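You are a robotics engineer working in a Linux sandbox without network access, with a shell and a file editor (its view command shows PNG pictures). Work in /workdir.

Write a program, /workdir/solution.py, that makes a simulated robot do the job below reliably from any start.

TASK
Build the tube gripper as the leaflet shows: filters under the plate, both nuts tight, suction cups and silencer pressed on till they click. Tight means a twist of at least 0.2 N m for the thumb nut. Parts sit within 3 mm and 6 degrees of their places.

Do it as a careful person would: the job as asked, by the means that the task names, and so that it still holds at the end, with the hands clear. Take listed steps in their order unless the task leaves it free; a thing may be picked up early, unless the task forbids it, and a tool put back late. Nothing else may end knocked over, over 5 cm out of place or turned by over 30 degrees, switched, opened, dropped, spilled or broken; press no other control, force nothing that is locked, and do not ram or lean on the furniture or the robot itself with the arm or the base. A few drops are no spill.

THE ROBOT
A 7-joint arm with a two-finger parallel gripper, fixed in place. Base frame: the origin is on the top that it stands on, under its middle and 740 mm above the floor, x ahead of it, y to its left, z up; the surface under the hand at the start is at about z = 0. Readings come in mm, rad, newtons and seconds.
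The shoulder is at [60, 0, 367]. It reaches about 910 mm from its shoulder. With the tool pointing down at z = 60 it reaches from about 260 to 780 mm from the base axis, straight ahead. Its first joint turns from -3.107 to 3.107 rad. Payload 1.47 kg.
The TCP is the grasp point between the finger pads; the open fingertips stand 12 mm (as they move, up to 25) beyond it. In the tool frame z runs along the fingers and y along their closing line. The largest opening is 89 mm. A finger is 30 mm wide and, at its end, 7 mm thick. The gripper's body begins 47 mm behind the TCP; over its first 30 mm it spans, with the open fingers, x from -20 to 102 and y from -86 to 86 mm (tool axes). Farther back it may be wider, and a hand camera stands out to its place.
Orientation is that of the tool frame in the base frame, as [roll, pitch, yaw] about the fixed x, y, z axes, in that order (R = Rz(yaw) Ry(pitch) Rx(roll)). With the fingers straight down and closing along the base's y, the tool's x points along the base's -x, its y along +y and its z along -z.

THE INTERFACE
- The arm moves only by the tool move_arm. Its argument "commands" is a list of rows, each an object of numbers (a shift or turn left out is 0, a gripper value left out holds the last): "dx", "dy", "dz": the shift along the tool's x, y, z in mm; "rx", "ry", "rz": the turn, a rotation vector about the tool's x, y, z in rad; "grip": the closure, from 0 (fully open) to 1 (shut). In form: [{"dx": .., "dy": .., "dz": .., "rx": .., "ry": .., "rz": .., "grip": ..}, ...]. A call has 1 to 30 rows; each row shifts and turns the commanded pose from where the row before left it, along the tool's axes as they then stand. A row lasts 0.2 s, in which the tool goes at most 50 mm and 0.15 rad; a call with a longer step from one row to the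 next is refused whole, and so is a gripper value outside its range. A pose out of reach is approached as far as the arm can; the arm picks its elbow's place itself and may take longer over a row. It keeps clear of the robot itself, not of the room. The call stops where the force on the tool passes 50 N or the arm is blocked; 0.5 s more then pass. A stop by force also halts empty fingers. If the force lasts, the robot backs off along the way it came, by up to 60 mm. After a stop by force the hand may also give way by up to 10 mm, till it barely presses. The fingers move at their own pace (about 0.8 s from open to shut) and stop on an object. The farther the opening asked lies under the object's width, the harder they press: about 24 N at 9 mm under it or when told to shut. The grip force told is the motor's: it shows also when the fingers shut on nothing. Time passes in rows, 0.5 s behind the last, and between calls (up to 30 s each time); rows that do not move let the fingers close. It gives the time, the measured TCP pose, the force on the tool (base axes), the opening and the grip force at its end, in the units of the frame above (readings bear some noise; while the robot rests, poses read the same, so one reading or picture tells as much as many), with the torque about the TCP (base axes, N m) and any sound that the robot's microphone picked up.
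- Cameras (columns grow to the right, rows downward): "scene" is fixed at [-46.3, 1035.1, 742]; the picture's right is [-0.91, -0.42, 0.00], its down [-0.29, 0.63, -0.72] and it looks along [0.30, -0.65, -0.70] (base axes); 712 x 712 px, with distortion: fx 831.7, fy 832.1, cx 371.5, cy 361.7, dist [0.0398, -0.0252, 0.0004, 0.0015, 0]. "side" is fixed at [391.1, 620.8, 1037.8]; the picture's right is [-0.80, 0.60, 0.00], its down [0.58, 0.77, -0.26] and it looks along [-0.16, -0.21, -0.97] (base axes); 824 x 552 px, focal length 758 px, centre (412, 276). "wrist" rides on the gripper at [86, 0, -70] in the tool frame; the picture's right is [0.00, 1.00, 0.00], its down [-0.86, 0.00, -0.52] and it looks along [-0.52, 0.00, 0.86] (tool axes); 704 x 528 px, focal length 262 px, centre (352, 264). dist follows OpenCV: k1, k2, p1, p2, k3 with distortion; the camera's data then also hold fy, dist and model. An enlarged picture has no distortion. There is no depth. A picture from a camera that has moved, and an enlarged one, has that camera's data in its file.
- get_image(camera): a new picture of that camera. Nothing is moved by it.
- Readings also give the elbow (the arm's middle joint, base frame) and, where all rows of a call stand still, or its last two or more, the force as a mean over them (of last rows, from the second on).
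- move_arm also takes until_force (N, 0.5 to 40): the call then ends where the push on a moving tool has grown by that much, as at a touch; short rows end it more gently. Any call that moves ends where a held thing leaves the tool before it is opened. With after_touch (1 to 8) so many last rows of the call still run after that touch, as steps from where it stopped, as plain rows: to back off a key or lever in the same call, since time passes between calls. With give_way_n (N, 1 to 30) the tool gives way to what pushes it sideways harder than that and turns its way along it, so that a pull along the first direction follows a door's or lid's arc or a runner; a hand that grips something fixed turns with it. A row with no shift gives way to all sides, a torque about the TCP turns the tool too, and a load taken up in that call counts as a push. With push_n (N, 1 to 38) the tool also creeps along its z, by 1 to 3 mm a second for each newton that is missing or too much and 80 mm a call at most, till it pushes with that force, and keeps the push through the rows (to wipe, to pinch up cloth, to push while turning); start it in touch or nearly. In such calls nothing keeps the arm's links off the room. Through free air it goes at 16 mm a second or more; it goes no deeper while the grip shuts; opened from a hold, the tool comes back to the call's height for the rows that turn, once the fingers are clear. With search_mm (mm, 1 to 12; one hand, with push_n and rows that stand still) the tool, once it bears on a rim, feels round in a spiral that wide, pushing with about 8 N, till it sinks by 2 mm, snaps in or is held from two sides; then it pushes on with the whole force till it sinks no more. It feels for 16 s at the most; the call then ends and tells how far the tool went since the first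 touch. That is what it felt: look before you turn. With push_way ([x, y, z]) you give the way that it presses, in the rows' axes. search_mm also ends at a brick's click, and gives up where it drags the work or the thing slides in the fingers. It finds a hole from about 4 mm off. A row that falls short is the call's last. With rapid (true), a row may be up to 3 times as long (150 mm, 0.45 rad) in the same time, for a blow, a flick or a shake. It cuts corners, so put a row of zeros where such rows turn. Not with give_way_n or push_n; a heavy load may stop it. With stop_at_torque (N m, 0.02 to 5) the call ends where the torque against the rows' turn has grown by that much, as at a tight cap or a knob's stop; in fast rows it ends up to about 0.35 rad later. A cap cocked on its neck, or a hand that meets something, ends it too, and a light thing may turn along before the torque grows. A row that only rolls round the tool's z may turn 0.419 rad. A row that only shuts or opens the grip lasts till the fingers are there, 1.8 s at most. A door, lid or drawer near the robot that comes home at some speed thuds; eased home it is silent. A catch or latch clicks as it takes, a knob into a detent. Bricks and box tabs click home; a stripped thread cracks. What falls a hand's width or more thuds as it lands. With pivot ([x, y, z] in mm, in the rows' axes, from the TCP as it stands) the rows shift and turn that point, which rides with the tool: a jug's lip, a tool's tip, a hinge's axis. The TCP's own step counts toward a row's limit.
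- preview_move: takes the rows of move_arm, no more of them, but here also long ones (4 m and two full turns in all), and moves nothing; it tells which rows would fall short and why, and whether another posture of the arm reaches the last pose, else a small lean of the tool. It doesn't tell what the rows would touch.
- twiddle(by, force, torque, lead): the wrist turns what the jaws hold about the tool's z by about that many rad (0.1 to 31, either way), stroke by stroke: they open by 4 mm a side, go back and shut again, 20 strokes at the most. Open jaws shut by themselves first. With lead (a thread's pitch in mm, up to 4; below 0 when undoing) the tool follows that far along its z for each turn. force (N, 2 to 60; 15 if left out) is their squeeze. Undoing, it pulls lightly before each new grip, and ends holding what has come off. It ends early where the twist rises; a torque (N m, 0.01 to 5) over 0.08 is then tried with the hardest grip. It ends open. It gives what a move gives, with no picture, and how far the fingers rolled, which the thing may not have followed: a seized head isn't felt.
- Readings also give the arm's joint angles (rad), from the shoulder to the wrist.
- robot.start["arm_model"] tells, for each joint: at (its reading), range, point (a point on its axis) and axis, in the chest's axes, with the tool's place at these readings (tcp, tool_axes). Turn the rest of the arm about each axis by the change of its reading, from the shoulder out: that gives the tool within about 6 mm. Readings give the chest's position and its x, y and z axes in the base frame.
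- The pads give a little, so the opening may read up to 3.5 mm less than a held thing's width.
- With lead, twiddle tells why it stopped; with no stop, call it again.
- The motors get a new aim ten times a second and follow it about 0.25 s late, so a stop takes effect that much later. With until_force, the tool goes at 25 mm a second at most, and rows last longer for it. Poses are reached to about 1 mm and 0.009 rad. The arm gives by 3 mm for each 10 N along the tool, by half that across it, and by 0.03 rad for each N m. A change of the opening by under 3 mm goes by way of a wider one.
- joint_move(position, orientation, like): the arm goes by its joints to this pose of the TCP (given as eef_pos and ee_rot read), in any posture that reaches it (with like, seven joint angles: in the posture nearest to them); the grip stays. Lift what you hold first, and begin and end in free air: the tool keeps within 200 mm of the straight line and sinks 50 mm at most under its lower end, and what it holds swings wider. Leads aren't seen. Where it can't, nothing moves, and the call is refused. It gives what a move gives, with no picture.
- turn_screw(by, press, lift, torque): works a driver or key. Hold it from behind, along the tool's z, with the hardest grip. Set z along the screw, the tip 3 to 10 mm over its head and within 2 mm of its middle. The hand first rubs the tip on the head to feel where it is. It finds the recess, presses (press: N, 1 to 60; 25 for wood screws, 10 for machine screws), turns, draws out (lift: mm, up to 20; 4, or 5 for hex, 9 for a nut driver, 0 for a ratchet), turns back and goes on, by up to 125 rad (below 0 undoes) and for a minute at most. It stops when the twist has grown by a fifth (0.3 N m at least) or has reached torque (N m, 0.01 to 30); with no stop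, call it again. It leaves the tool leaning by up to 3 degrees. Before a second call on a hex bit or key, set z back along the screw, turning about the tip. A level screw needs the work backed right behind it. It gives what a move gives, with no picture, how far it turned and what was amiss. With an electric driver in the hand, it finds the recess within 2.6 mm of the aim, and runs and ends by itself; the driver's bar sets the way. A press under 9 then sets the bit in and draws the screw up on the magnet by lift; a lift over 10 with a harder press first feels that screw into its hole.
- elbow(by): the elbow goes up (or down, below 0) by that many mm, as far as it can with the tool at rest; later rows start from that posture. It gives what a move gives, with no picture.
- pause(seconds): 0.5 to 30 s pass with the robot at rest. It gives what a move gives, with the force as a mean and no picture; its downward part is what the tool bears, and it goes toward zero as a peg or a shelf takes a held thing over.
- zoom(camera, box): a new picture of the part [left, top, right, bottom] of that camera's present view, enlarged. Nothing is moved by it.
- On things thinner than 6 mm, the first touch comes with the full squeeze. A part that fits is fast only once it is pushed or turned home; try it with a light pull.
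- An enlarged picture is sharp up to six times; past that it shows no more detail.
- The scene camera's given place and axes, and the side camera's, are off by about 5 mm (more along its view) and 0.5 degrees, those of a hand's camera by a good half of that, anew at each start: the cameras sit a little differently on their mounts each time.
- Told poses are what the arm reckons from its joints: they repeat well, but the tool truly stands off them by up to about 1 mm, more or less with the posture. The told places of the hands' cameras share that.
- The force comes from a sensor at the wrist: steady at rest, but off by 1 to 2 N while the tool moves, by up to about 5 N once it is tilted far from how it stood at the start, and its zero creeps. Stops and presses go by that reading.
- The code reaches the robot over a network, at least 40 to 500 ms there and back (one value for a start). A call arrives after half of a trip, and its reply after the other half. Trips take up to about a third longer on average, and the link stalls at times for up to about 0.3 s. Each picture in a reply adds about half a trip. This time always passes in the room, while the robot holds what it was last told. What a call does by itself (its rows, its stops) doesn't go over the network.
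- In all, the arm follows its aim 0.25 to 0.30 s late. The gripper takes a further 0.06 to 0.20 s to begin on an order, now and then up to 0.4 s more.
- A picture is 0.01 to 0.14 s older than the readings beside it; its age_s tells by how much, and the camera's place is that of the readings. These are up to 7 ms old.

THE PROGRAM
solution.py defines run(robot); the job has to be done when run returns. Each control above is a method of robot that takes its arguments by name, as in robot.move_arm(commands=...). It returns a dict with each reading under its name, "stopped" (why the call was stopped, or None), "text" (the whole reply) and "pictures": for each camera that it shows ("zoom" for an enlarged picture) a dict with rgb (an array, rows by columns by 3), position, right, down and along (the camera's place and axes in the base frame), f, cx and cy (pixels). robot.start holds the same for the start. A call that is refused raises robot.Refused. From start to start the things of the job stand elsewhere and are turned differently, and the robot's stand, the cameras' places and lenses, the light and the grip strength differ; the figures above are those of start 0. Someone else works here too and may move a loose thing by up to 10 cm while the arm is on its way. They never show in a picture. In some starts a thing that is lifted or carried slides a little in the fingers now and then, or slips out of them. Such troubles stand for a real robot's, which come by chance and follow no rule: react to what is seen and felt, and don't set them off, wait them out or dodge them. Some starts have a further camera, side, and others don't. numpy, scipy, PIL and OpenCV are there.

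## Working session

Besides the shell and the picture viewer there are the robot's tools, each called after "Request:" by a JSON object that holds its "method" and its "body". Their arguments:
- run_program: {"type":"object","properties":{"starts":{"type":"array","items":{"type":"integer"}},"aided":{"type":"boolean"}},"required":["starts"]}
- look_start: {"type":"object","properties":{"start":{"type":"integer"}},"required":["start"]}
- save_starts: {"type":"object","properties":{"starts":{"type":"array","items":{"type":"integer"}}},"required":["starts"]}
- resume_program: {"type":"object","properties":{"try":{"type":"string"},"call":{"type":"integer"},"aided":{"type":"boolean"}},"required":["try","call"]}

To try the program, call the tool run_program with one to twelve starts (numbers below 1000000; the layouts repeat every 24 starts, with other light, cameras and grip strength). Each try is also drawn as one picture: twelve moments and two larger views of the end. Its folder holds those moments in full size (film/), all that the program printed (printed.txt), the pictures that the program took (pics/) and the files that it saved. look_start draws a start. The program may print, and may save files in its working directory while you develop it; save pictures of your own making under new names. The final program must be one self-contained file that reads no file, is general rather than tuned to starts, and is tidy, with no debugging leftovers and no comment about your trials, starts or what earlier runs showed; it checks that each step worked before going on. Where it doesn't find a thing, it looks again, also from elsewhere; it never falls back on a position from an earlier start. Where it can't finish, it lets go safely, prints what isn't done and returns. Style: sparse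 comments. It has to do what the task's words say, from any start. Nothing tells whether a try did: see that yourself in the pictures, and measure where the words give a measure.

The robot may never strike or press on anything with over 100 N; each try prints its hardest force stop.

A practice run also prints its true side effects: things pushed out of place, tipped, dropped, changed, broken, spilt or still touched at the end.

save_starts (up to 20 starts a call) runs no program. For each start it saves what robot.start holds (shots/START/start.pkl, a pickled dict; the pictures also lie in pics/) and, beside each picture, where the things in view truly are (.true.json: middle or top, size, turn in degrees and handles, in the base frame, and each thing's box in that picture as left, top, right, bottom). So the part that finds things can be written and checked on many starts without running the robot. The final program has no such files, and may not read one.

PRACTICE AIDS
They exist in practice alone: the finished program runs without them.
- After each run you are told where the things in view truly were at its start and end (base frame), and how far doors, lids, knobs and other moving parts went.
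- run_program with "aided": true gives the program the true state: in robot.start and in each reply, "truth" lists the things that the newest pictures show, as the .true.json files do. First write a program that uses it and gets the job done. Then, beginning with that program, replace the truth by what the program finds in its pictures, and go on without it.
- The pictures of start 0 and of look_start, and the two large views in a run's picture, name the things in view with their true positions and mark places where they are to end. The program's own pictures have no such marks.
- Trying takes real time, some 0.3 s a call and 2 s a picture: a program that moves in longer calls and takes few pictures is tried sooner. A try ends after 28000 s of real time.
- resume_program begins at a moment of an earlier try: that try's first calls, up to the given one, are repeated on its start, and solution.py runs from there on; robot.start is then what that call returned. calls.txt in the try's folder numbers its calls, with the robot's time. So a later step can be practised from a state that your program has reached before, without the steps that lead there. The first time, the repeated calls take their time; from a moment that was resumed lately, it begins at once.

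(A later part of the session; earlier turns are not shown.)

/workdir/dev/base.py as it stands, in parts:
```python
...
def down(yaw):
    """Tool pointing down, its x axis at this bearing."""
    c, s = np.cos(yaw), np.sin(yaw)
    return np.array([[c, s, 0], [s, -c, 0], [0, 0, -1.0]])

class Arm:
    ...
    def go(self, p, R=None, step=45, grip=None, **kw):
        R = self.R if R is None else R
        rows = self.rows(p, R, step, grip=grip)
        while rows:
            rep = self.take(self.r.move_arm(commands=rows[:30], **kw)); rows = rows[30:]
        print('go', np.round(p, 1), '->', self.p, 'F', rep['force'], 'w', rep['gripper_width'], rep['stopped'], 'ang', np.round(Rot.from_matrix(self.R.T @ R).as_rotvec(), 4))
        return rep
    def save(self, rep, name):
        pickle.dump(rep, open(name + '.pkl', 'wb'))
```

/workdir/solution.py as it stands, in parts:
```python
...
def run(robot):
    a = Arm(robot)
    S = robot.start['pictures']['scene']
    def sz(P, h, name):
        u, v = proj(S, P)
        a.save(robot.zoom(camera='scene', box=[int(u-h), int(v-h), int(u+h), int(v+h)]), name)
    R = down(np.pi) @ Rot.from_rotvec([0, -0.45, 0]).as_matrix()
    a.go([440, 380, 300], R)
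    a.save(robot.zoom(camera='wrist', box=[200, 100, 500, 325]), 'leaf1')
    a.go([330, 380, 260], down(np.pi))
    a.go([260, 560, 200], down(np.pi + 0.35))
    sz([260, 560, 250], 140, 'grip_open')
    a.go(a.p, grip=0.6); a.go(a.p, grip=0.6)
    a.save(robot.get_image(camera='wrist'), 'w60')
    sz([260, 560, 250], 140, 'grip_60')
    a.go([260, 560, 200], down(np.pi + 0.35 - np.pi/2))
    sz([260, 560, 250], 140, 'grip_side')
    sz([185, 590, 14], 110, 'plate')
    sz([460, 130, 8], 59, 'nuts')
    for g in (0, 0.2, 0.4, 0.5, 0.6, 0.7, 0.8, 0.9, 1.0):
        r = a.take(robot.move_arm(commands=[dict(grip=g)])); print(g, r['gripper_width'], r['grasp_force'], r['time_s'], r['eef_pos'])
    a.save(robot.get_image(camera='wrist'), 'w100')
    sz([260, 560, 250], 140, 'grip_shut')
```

Request:
{"method": "run_program", "body": {"starts": [0]}}

```text
start 0: the program ran to its end; ended at 22 s after 24 calls; force stops 0; side effects: none; picture: runs/004_start0/film.png
truly, at the start (base frame, mm): bronze filter middle [434.0, 477.0, 11.0], turned 5.0 degrees; bronze filter middle [191.0, 399.0, 11.0], turned 109.0 degrees; bronze filter middle [312.0, 585.0, 11.0], turned 30.0 degrees; cup plate middle [185.0, 590.0, 14.0], turned -67.0 degrees; thumb nut middle [473.0, 164.0, 8.0], turned -17.0 degrees; thumb nut middle [450.0, 98.0, 8.0], turned 109.0 degrees; suction cup middle [406.0, 333.0, 13.0], turned -175.0 degrees; suction cup middle [352.0, 387.0, 21.0], turned -61.0 degrees; suction cup middle [443.0, 251.0, 13.0], turned -7.0 degrees; suction cup middle [342.0, 186.0, 19.0], turned 83.0 degrees; suction cup middle [375.0, 503.0, 13.0], turned 122.0 degrees; suction cup middle [205.0, 245.0, 13.0], turned -19.0 degrees; silencer middle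 [371.0, 286.0, 21.0], turned 35.0 degrees; leaflet middle [615.0, 374.0, 133.0], turned -87.0 degrees
truly, at the end (base frame, mm): bronze filter middle [434.0, 477.0, 11.0], turned 5.0 degrees; bronze filter middle [191.0, 399.0, 11.0], turned 109.0 degrees; bronze filter middle [312.0, 585.0, 11.0], turned 30.0 degrees; cup plate middle [185.0, 590.0, 14.0], turned -67.0 degrees; thumb nut middle [473.0, 164.0, 8.0], turned -17.0 degrees; thumb nut middle [450.0, 98.0, 8.0], turned 109.0 degrees; suction cup middle [406.0, 333.0, 13.0], turned -175.0 degrees; suction cup middle [352.0, 387.0, 21.0], turned -61.0 degrees; suction cup middle [443.0, 251.0, 13.0], turned -7.0 degrees; suction cup middle [342.0, 186.0, 19.0], turned 83.0 degrees; suction cup middle [375.0, 503.0, 13.0], turned 122.0 degrees; suction cup middle [205.0, 245.0, 13.0], turned -19.0 degrees; silencer middle [371.0, 286.0, 21.0], turned 35.0 degrees; leaflet middle [615.0, 374.0, 133.0], turned -87.0 degrees
go [440 380 300] -> [440.1 380.  299.7] F [0.0, -0.2, 0.1] w 88.8 None ang [-0.0043 -0.005  -0.0014]
go [330 380 260] -> [329.5 380.3 259.2] F [0.0, 0.0, 0.0] w 88.8 None ang [0.0016 0.005  0.0036]
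go [260 560 200] -> [261.1 560.4 200.4] F [0.4, 0.1, 0.4] w 88.8 None ang [-0.0046 -0.003  -0.0024]
go [261.1 560.4 200.4] -> [260.7 559.9 200.6] F [0.0, 0.0, -0.1] w 35.6 None ang [ 0.003  0.001 -0.   ]
go [260.7 559.9 200.6] -> [260.8 559.9 200.6] F [-0.2, 0.0, -0.1] w 35.6 None ang [0. 0. 0.]
go [260 560 200] -> [259.6 559.5 199.2] F [0.0, 0.1, -0.1] w 35.6 None ang [-0.0006 -0.002  -0.0008]
0 88.8 0.1 12.6 [259.3, 559.7, 199.3]
0.2 70.7 0.1 13.8 [259.4, 559.7, 199.3]
0.4 52.9 0.1 15.1 [259.4, 559.7, 199.3]
0.5 44.8 0.0 16.1 [259.3, 559.7, 199.3]
0.6 35.9 0.1 17.3 [259.3, 559.7, 199.3]
0.7 26.7 0.1 18.3 [259.4, 559.7, 199.3]
0.8 18.1 0.0 19.3 [259.4, 559.7, 199.3]
0.9 9.7 0.0 20.3 [259.4, 559.7, 199.3]
1.0 0.0 20.0 21.5 [259.3, 559.7, 199.3]
```

```bash
cd /workdir; cat > dev/mont.py <<'E'
import sys,pickle,cv2,numpy as np
def load(f):
    if f.endswith('.pkl'):
        p=list(pickle.load(open(f,'rb'))['pictures'].values())[0]; return p['rgb'][...,::-1].copy()
    return cv2.imread(f)
out,cols=sys.argv[1],int(sys.argv[2]); sc=float(sys.argv[3])
ims=[cv2.resize(load(f),None,fx=sc,fy=sc,interpolation=cv2.INTER_AREA) for f in sys.argv[4:]]
H=max(i.shape[0] for i in ims); W=max(i.shape[1] for i in ims)
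rows=(len(ims)+cols-1)//cols
M=np.zeros((H*rows,W*cols,3),np.uint8)
for k,(i,f) in enumerate(zip(ims,sys.argv[4:])):
    cv2.putText(i,f.split('/')[-1][:-4],(3,14),0,0.45,(0,255,255),1)
    M[k//cols*H:k//cols*H+i.shape[0],k%cols*W:k%cols*W+i.shape[1]]=i
cv2.imwrite(out,M)
E
cd runs/004_start0; python3 ../../dev/mont.py ../../tmp/m.png 3 0.85 grip_open.pkl grip_60.pkl grip_side.pkl grip_shut.pkl plate.pkl nuts.pkl;  python3 ../../dev/mont.py ../../tmp/m2.png 2 1 w60.pkl w100.pkl; python3 -c "
import pickle,cv2
p=pickle.load(open('leaf1.pkl','rb'))['pictures']['zoom']['rgb'][::-1,::-1,::-1]
cv2.imwrite('../../tmp/leaf.png',cv2.resize(p,None,fx=1.6,fy=1.6,interpolation=cv2.INTER_CUBIC))"
```

```text
(no output)
```

View /workdir/tmp/m.png

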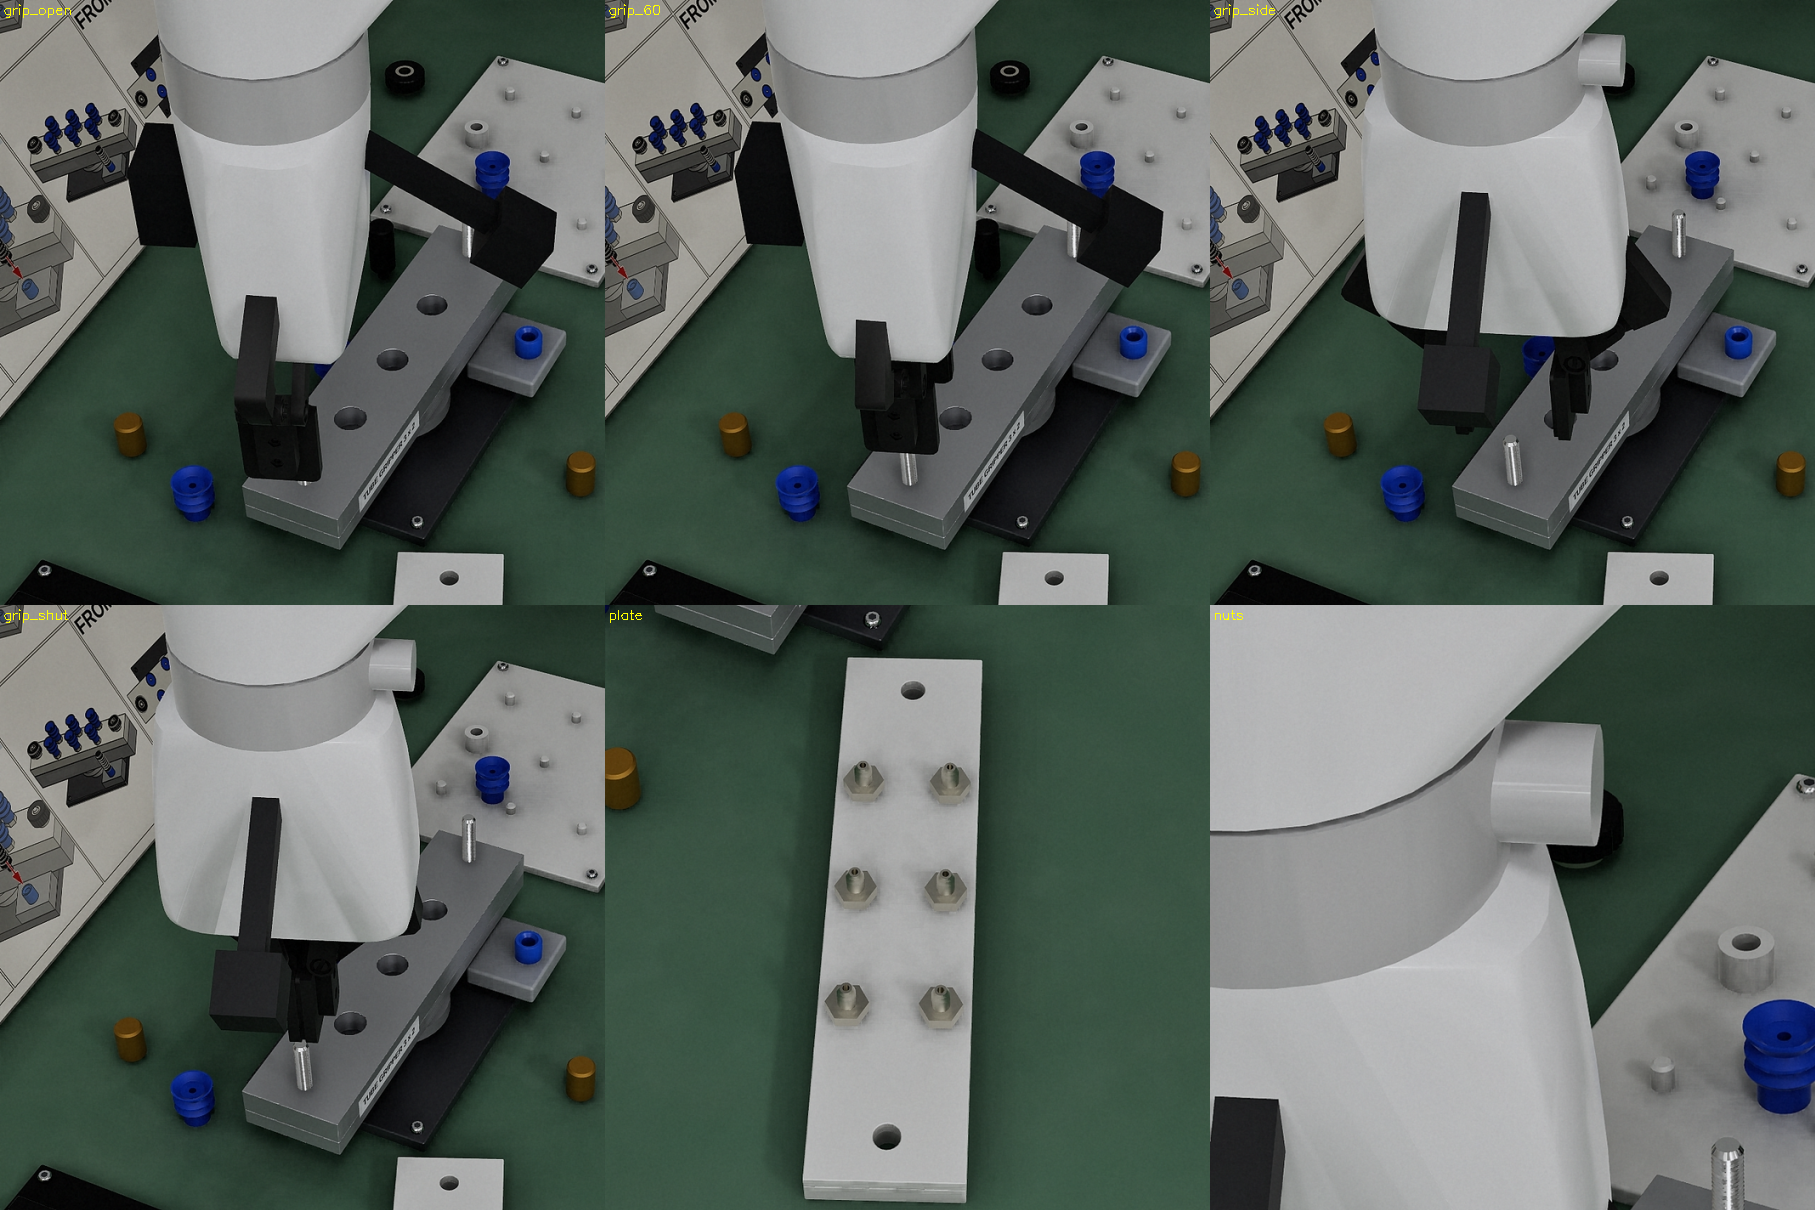

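View /workdir/tmp/m2.png

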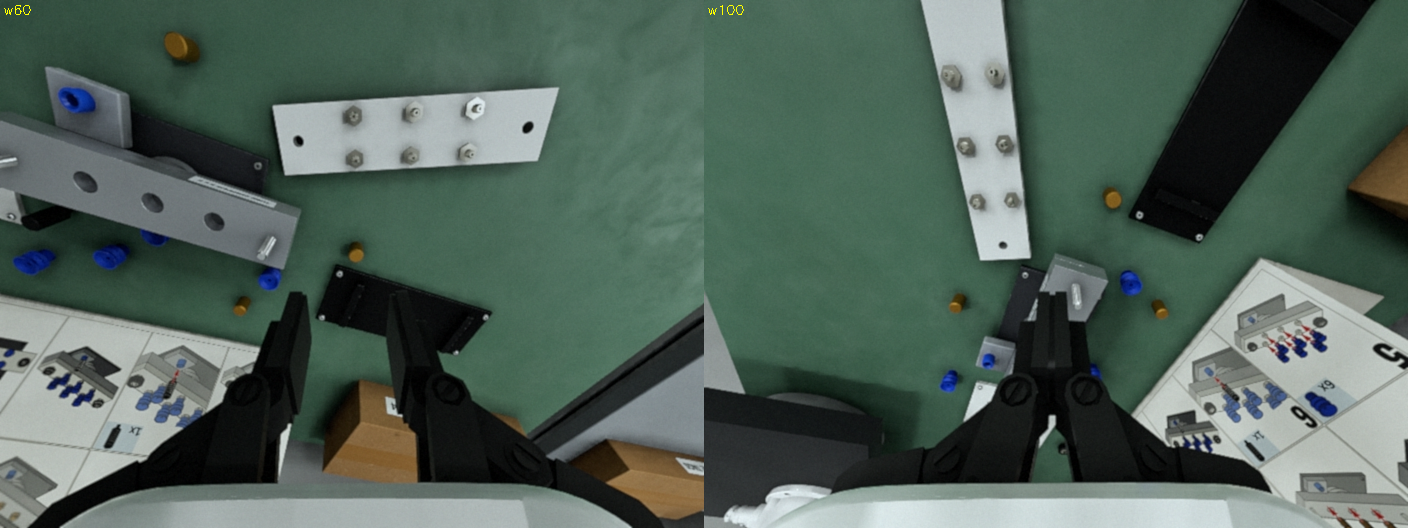

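View /workdir/tmp/leaf.png

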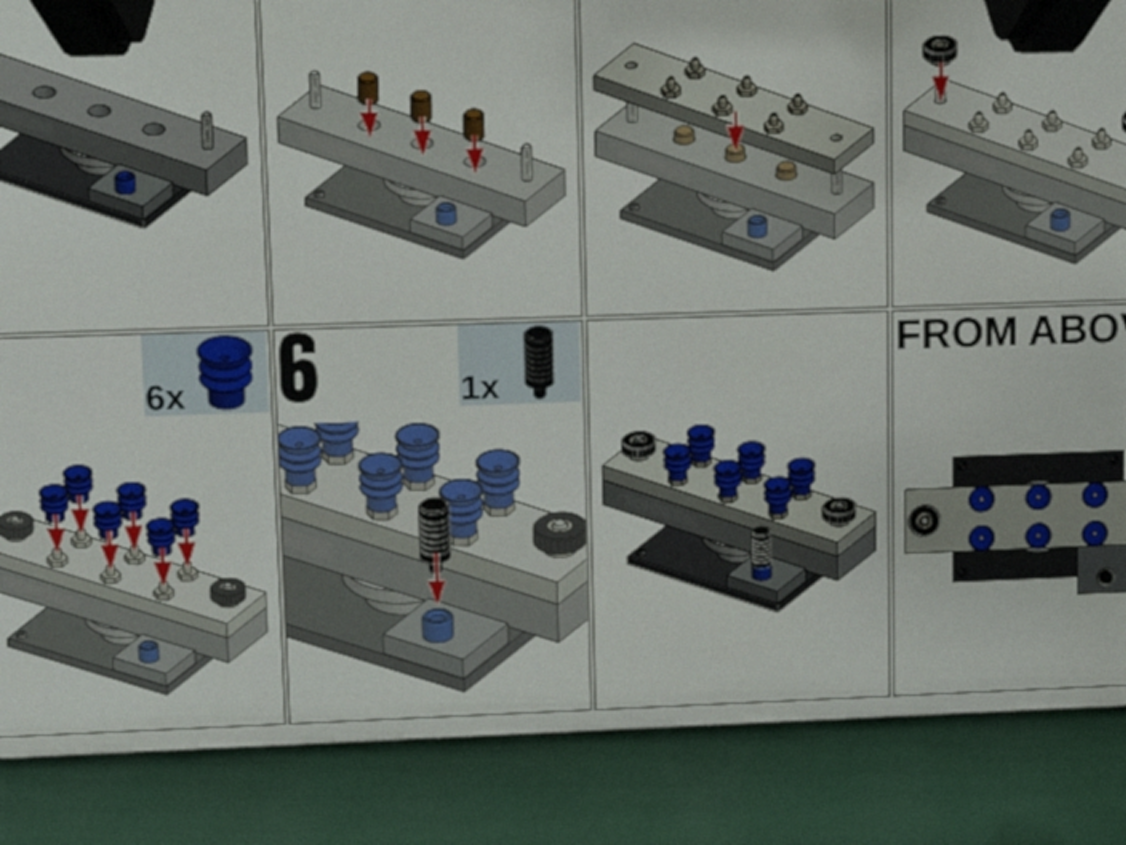

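```bash
cd /workdir; cat >> dev/base.py <<'E'

CAM = np.array([86, 0, -70.0])
def proj(pic, P):
    d = np.array(P, float) - pic['position']
    z = d @ pic['along']
    return pic['cx'] + pic['f'] * (d @ pic['right']) / z, pic['cy'] + pic['f'] * (d @ pic['down']) / z

def wzoom(a, P, size, name):
    c = a.p + a.R @ CAM
    pic = dict(position=c, right=a.R @ [0, 1, 0], down=a.R @ [-0.8575, 0, -0.5145], along=a.R @ [-0.5145, 0, 0.8575], f=262, cx=352, cy=264)
    u, v = proj(pic, P)
    h = max(44, size / 2 * 262 / ((P - c) @ pic['along']))
    w = h * 4 / 3
    u = np.clip(u, w, 704 - w); v = np.clip(v, h, 528 - h)
    r = a.r.zoom(camera='wrist', box=[int(u - w), int(v - h), int(u + w), int(v + h)])
    r['tool'] = (a.p, a.R)
    a.save(r, name)

def view(a, P, yaw, dist, off=0.4, tilt=0.0):
    """camera at dist from P, seeing it `off` rad from the tool's z"""
    R = down(yaw) @ Rot.from_rotvec([0, tilt, 0]).as_matrix()
    ray = R @ [-np.sin(off), 0, np.cos(off)]
    return a.go(np.array(P) - dist * ray - R @ CAM, R)
E
cat dev/base.py > solution.py; cat >> solution.py <<'E'

def run(robot):
    a = Arm(robot)
    B = np.array([305, 400, 60.])
    for i, yaw in enumerate([np.pi, np.pi - 1.57, 0.0, -1.2]):
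        view(a, B, yaw, 260, 0.3)
        wzoom(a, B, 230, f'body{i}')
        wzoom(a, B + [-20, -60, 0], 100, f'bodyz{i}')
    P = np.array([185, 590, 14.])
    for i, yaw in enumerate([0.4, 2.0, np.pi + 0.4]):
        view(a, P, yaw, 230, 0.3)
        wzoom(a, P, 210, f'plate{i}')
    view(a, P, np.pi + 0.4, 200, 0.9, -0.1)
    wzoom(a, P, 60, f'platez')
    for n, P in dict(filt=[191, 399, 11], cup=[205, 245, 13], nut=[473, 164, 8], sil=[371, 286, 21]).items():
        P = np.array(P, float)
        yaw = np.pi if n in ('filt', 'cup') else np.pi + 0.9
        a.go([a.p[0], a.p[1], 200])
        view(a, P, yaw, 220, 0.0); wzoom(a, P, 40, n + '0')
        view(a, P, yaw, 280, 0.75); wzoom(a, P, 40, n + '1')
    view(a, [310, 150, 6], np.pi, 300, 0.2); wzoom(a, np.array([310, 150, 6]), 220, 'board')
    view(a, [360, 680, 6], np.pi, 300, 0.4); wzoom(a, np.array([360, 680, 6]), 220, 'rest')
E
```

```text
(no output)
```

Request:
{"method": "run_program", "body": {"starts": [0], "aided": true}}

```text
start 0: the program ran to its end; ended at 54 s after 44 calls; force stops 0; side effects: none; picture: runs/005_start0/film.png
truly, at the start (base frame, mm): bronze filter middle [434.0, 477.0, 11.0], turned 5.0 degrees; bronze filter middle [191.0, 399.0, 11.0], turned 109.0 degrees; bronze filter middle [312.0, 585.0, 11.0], turned 30.0 degrees; cup plate middle [185.0, 590.0, 14.0], turned -67.0 degrees; thumb nut middle [473.0, 164.0, 8.0], turned -17.0 degrees; thumb nut middle [450.0, 98.0, 8.0], turned 109.0 degrees; suction cup middle [406.0, 333.0, 13.0], turned -175.0 degrees; suction cup middle [352.0, 387.0, 21.0], turned -61.0 degrees; suction cup middle [443.0, 251.0, 13.0], turned -7.0 degrees; suction cup middle [342.0, 186.0, 19.0], turned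 83.0 degrees; suction cup middle [375.0, 503.0, 13.0], turned 122.0 degrees; suction cup middle [205.0, 245.0, 13.0], turned -19.0 degrees; silencer middle [371.0, 286.0, 21.0], turned 35.0 degrees; leaflet middle [615.0, 374.0, 133.0], turned -87.0 degrees
truly, at the end (base frame, mm): bronze filter middle [434.0, 477.0, 11.0], turned 5.0 degrees; bronze filter middle [191.0, 399.0, 11.0], turned 109.0 degrees; bronze filter middle [312.0, 585.0, 11.0], turned 30.0 degrees; cup plate middle [185.0, 590.0, 14.0], turned -67.0 degrees; thumb nut middle [473.0, 164.0, 8.0], turned -17.0 degrees; thumb nut middle [450.0, 98.0, 8.0], turned 109.0 degrees; suction cup middle [406.0, 333.0, 13.0], turned -175.0 degrees; suction cup middle [352.0, 387.0, 21.0], turned -61.0 degrees; suction cup middle [443.0, 251.0, 13.0], turned -7.0 degrees; suction cup middle [342.0, 186.0, 19.0], turned 83.0 degrees; suction cup middle [375.0, 503.0, 13.0], turned 122.0 degrees; suction cup middle [205.0, 245.0, 13.0], turned -19.0 degrees; silencer middle [371.0, 286.0, 21.0], turned 35.0 degrees; taped parcel middle [625.0, 830.0, 35.0], turned -92.0 degrees; leaflet middle [615.0, 374.0, 133.0], turned -87.0 degrees
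go [314.2 400.  238.4] -> [313.9 400.5 238.9] F [0.0, 0.1, 0.3] w 88.8 None ang [ 0.0006 -0.001  -0.0016]
go [305.  390.8 238.4] -> [305.5 389.9 238.1] F [-0.1, 0.2, 0.0] w 88.8 None ang [-0.0006  0.      0.0024]
go [295.8 400.  238.4] -> [295.9 400.4 238.2] F [0.0, -0.2, -0.1] w 88.8 None ang [ 0.0056  0.002  -0.007 ]
go [301.7 408.5 238.4] -> [301.9 408.7 238. ] F [0.0, 0.0, -0.2] w 88.8 None ang [-0.0036  0.002   0.001 ]
go [168.4 583.  163.7] -> [167.  582.7 164.1] F [-0.1, 0.1, 0.3] w 88.8 None ang [-0.0016  0.004   0.007 ]
go [192.5 573.6 163.7] -> [192.7 573.6 164.4] F [0.0, 0.0, 0.0] w 88.8 None ang [0.0016 0.003  0.002 ]
go [201.6 597.  163.7] -> [201.6 596.6 163.5] F [0.0, -0.2, 0.1] w 88.8 None ang [ 0.0066  0.002  -0.0054]
go [115.2 560.5  61. ] -> [115.4 560.1  60.5] F [0.0, 0.2, -0.2] w 88.8 None ang [-0.0014 -0.001   0.0016]
go [115.4 560.1 200. ] -> [115.2 559.4 200. ] F [0.3, -0.1, -0.4] w 88.8 None ang [-0.0002  0.001  -0.002 ]
go [277. 399. 161.] -> [278.  399.1 160.9] F [0.3, 0.0, -0.1] w 88.8 None ang [-0.0016 -0.003   0.0006]
go [ 86.1 399.  145.9] -> [ 85.1 399.1 146.3] F [0.3, 0.0, 0.0] w 88.8 None ang [-0.0036  0.003   0.0004]
go [ 85.1 399.1 200. ] -> [ 85.3 399.6 199.6] F [-0.1, 0.0, 0.0] w 88.8 None ang [ 0.002  -0.003   0.0002]
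go [291. 245. 163.] -> [291.9 244.  163.1] F [0.1, -0.1, -0.3] w 88.8 None ang [-0.0006  0.      0.0006]
go [100.1 245.  147.9] -> [ 99.  245.7 148.1] F [0.2, -0.2, 0.0] w 88.8 None ang [-0.0016  0.003   0.0026]
go [ 99.  245.7 200. ] -> [ 99.8 245.3 199.5] F [0.0, -0.2, 0.0] w 88.8 None ang [ 0.0052  0.     -0.001 ]
go [526.5 231.4 158. ] -> [524.2 231.5 157.9] F [0.3, -0.2, -0.1] w 88.8 None ang [-0.0006 -0.004  -0.0064]
go [407.8  81.9 142.9] -> [410.   80.4 142. ] F [0.1, -0.2, 0.1] w 88.8 None ang [-0.0016  0.003   0.0036]
go [410.   80.4 200. ] -> [410.1  92.3 160.3] F [-0.1, -0.2, -0.1] w 88.8 stopped in row 2: the arm was blocked (forearm on something outside); the commanded pose is now the measured one ang [-0.006  0.     0.001]
go [424.5 353.4 171. ] -> [424.5 353.1 171. ] F [0.2, -0.3, 0.0] w 88.8 None ang [-0.0004 -0.003   0.0006]
go [305.8 203.9 155.9] -> [305.6 204.3 155.6] F [0.0, -0.1, 0.1] w 88.8 None ang [0.0016 0.007  0.0046]
go [336.4 150.  230. ] -> [336.8 150.2 230. ] F [0.2, 0.6, -0.1] w 88.8 None ang [-0.0016 -0.005  -0.0036]
go [329.2 680.  212.3] -> [329.4 665.  211. ] F [0.1, 0.0, 0.1] w 88.8 None ang [-0.0016 -0.     -0.0016]
```

```bash
cd /workdir/runs/005_start0; python3 ../../dev/mont.py ../../tmp/m.png 3 0.9 filt0.pkl filt1.pkl cup0.pkl cup1.pkl nut0.pkl nut1.pkl sil0.pkl sil1.pkl platez.pkl;  python3 ../../dev/mont.py ../../tmp/m2.png 3 0.9 body0.pkl body1.pkl body2.pkl bodyz0.pkl bodyz1.pkl plate0.pkl plate1.pkl board.pkl rest.pkl
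```

```text
(no output)
```

View /workdir/tmp/m.png

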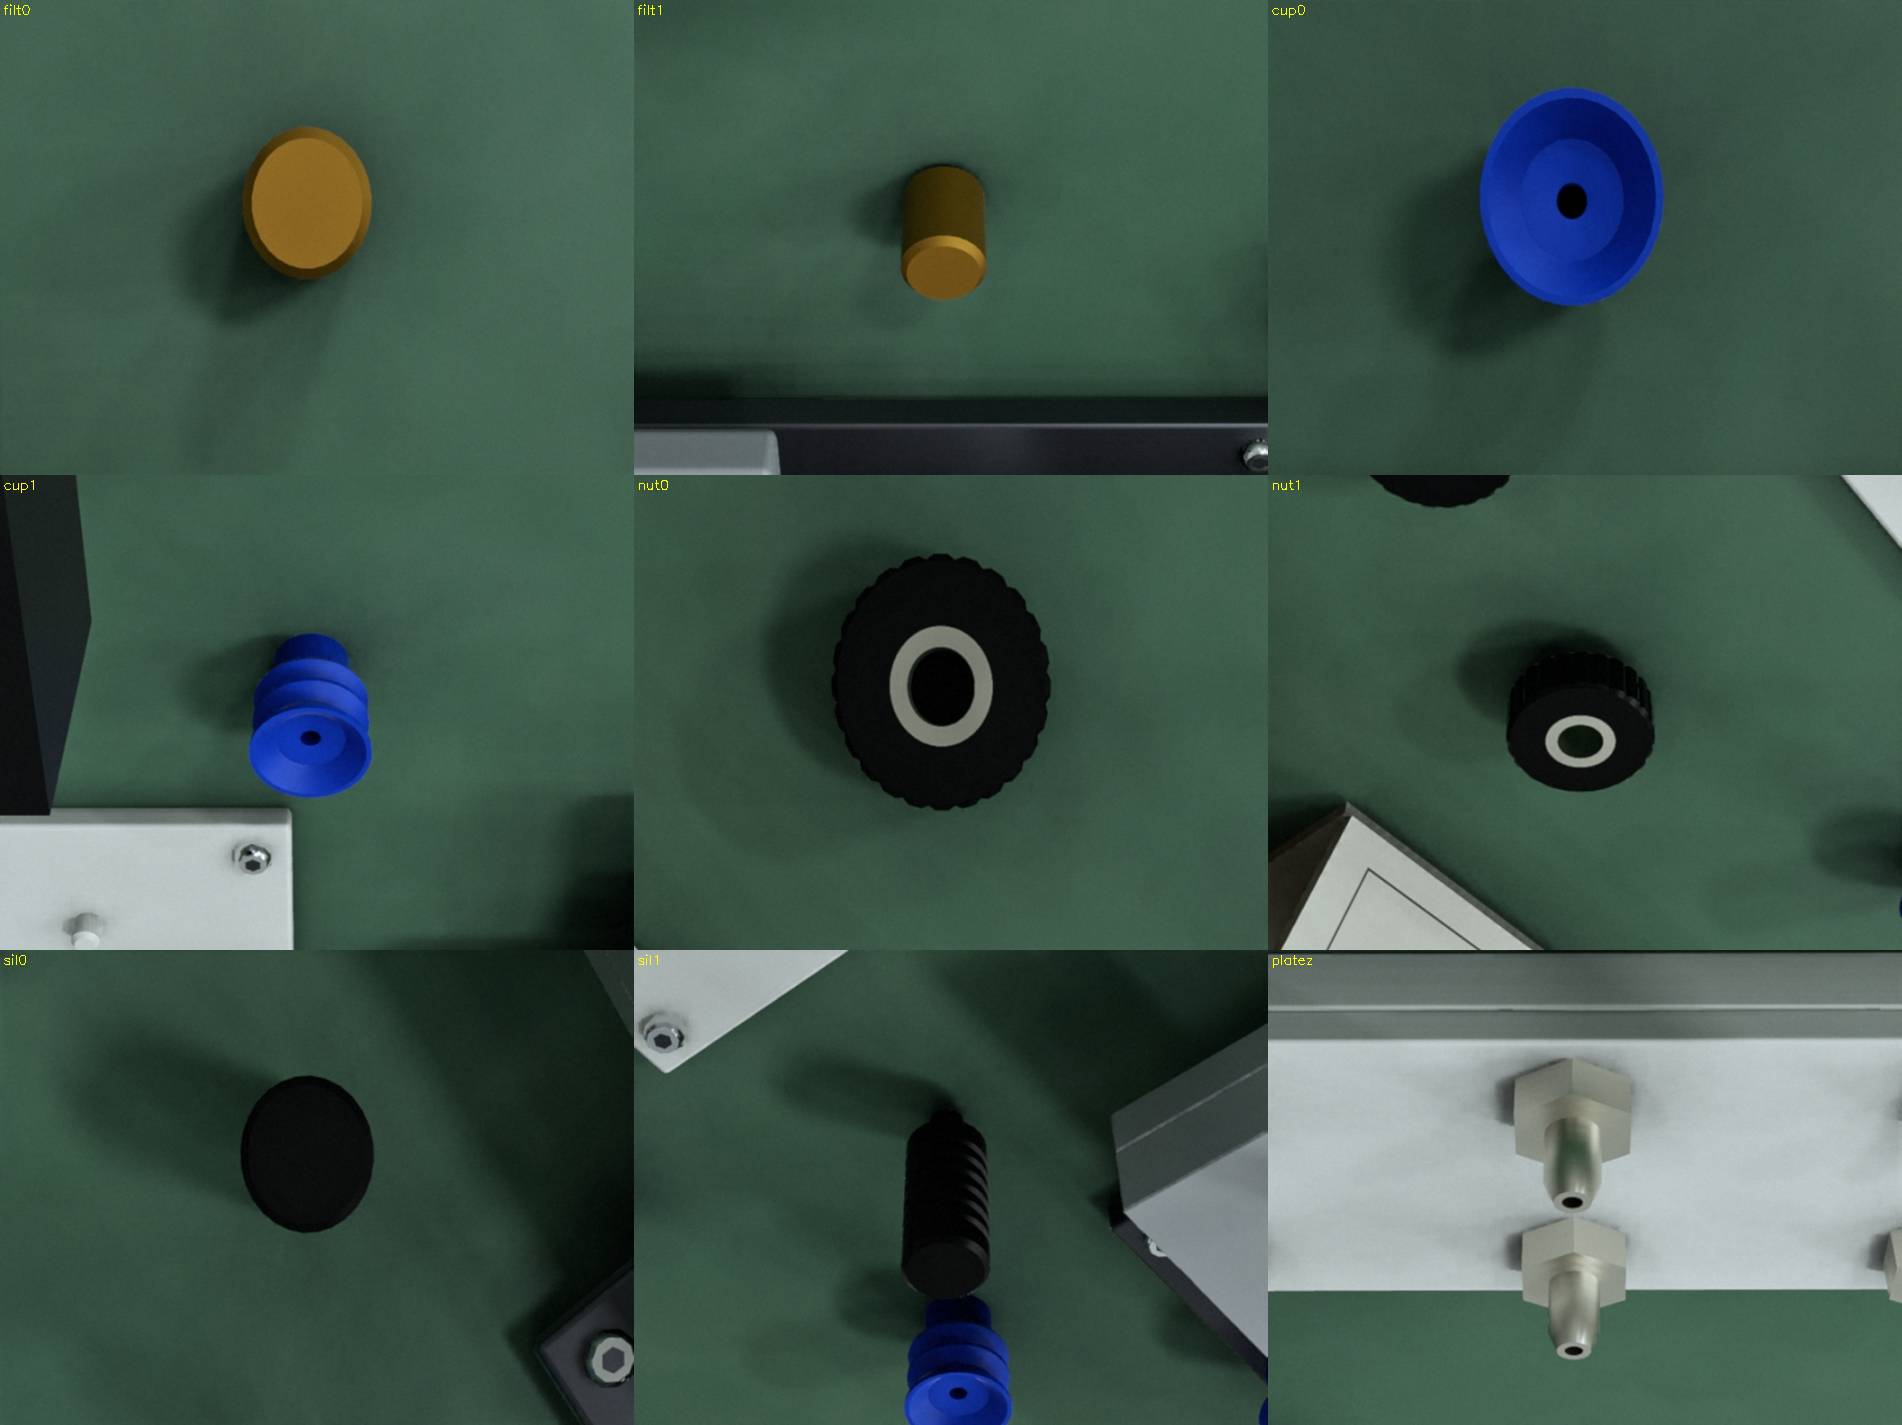

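View /workdir/tmp/m2.png

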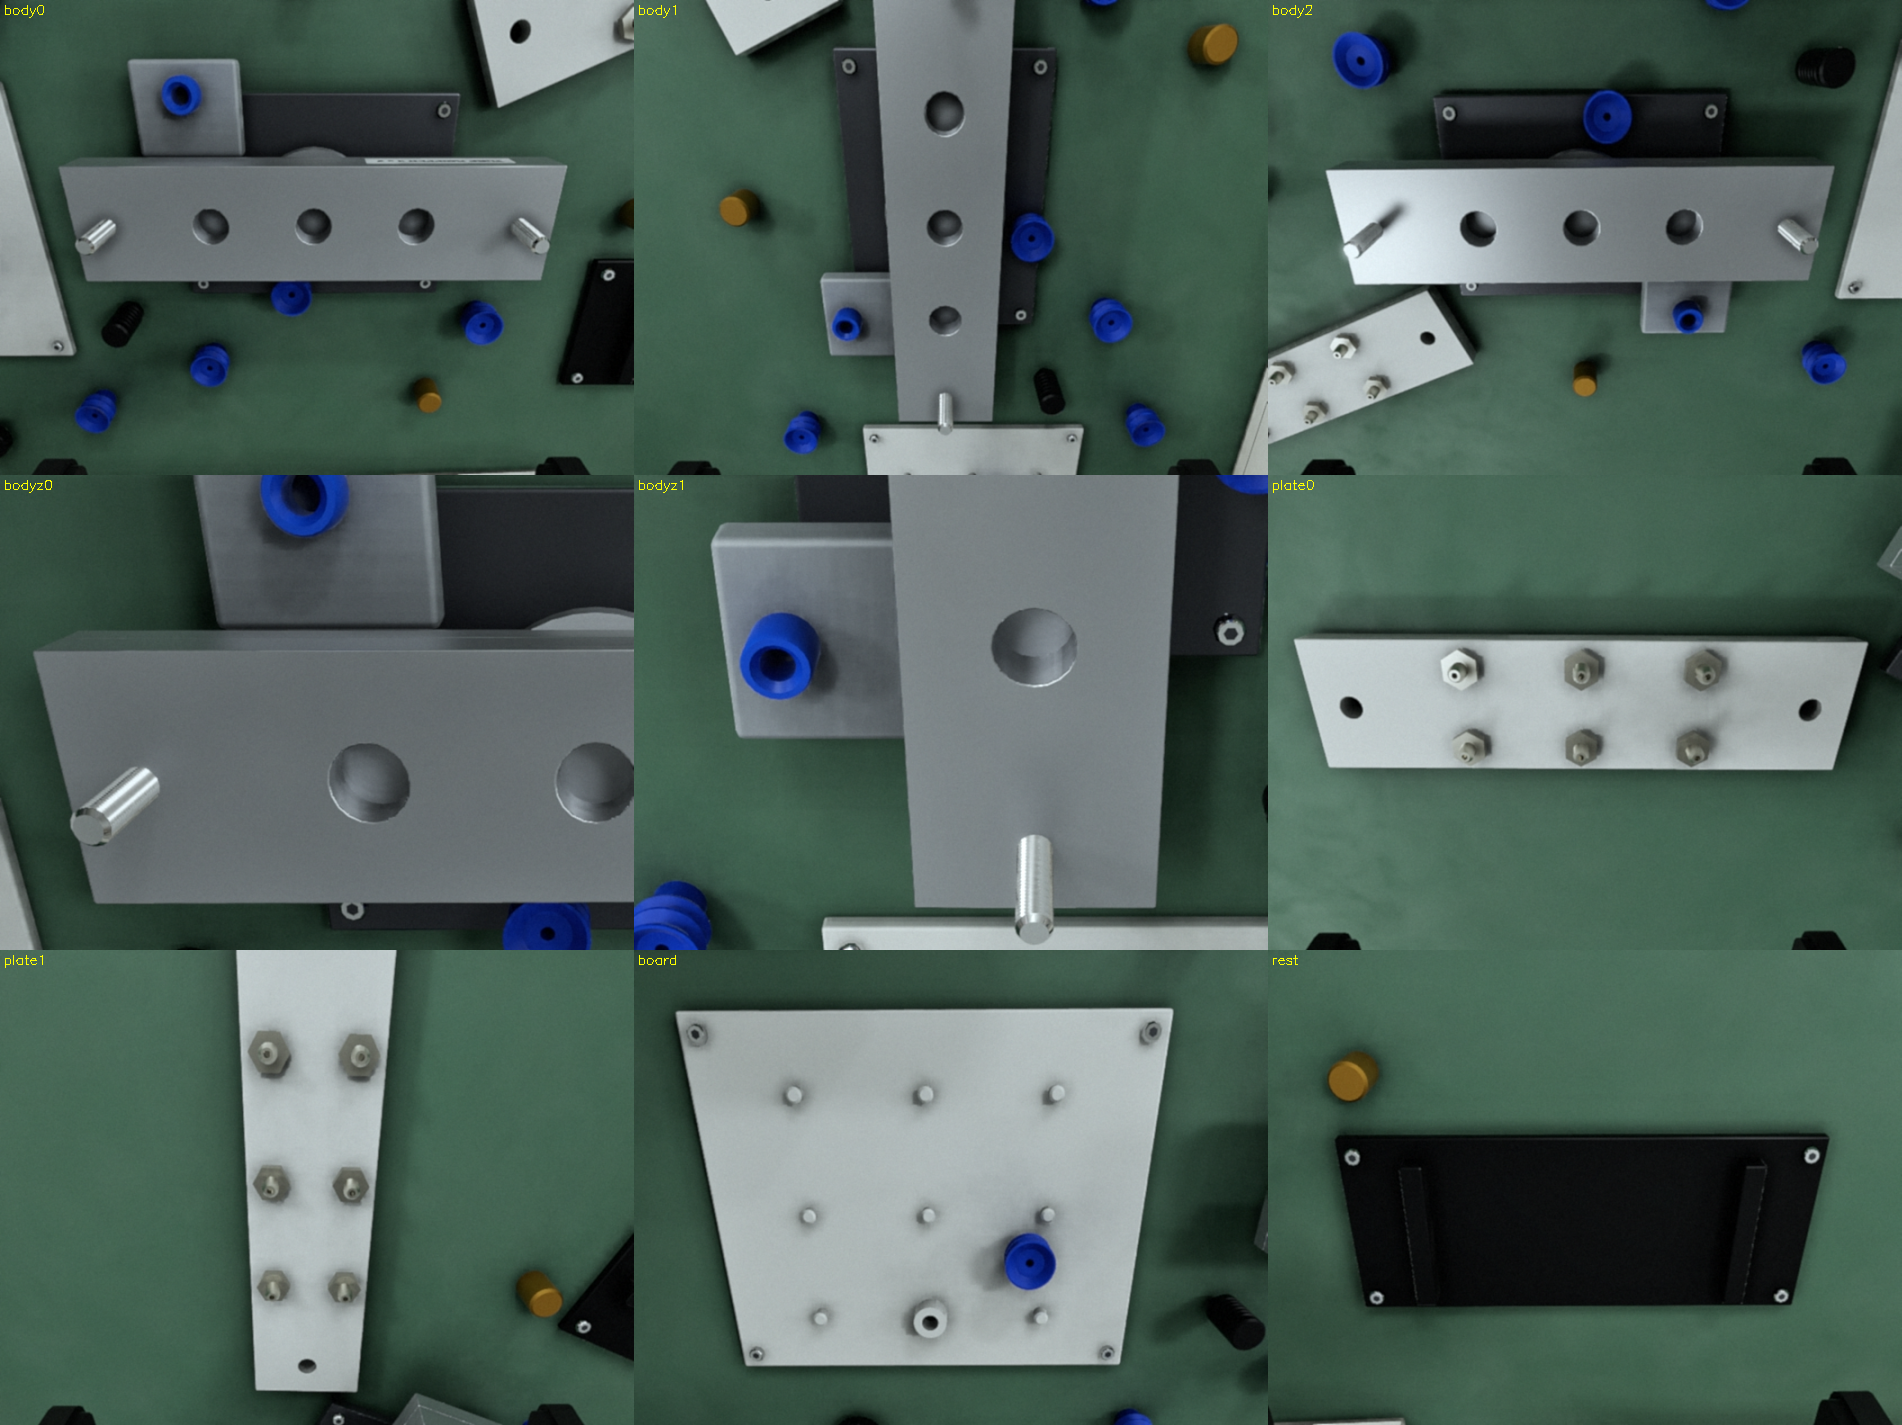

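View /workdir/runs/005_start0/film.png

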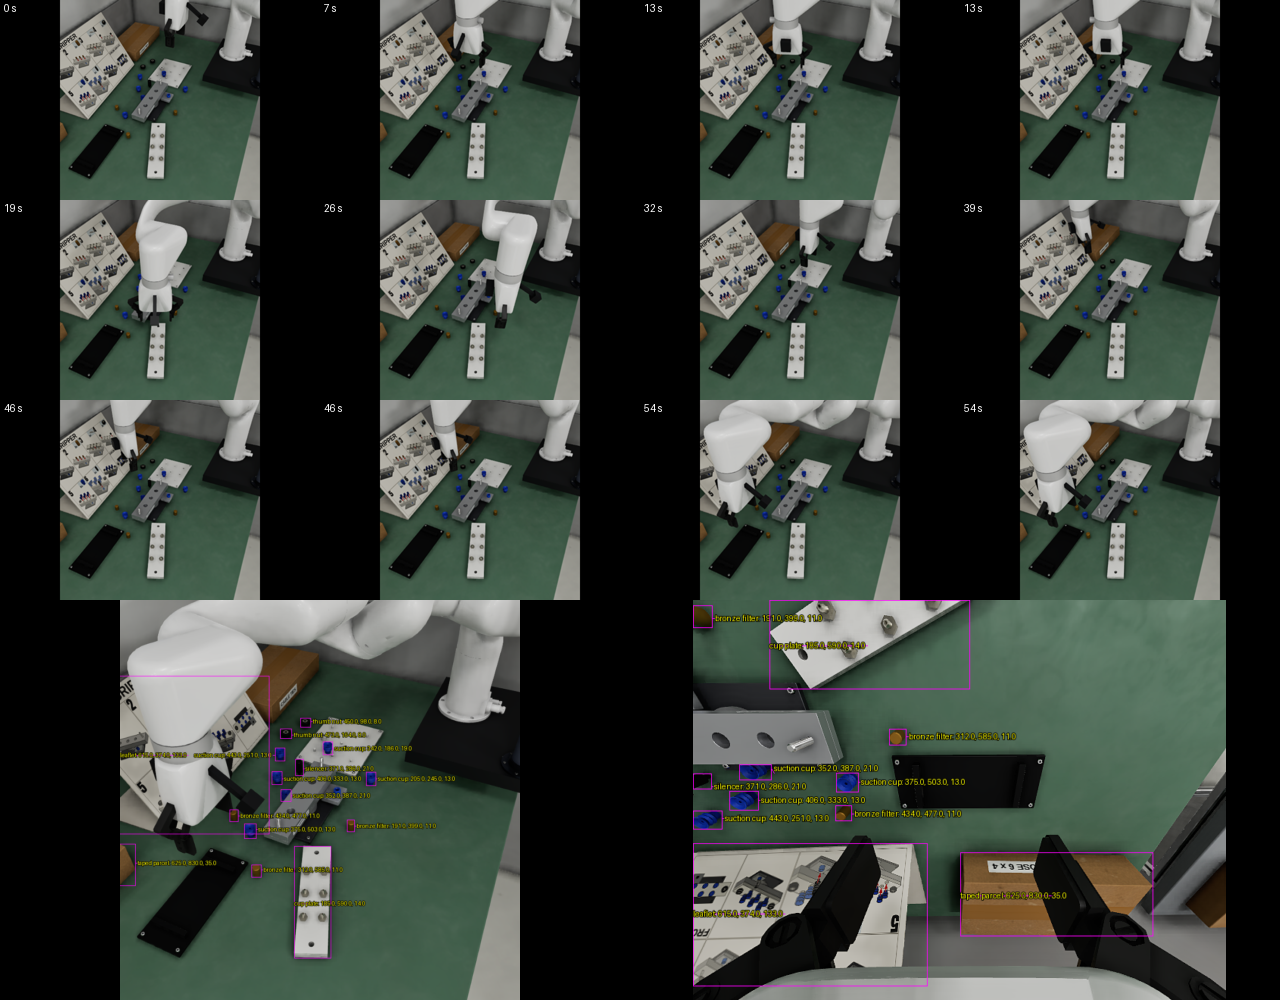

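```bash
cd /workdir; python3 - <<'E'
import cv2,numpy as np,pickle
ims=[]
for s in range(24):
    d=pickle.load(open(f'shots/{s}/start.pkl','rb'))
    im=cv2.resize(d['pictures']['scene']['rgb'][...,::-1],(480,480),interpolation=cv2.INTER_AREA)
    cv2.putText(im,str(s),(5,25),0,0.9,(0,255,255),2); ims.append(im)
for g in range(2):
    cv2.imwrite(f'tmp/s{g}.png',np.vstack([np.hstack(ims[g*12+i*4:g*12+i*4+4]) for i in range(3)]))
E
cat runs/005_start0/calls.txt | sed -n 28,40p
```

```text
28 32.6 s zoom
29 34.4 s move_arm
30 34.5 s zoom
31 35.7 s move_arm
32 39.5 s move_arm
33 39.6 s zoom
34 42.2 s move_arm
35 42.3 s zoom
36 44.2 s move_arm
37 46.0 s move_arm
38 46.1 s zoom
39 47.8 s move_arm
40 47.9 s zoom
```

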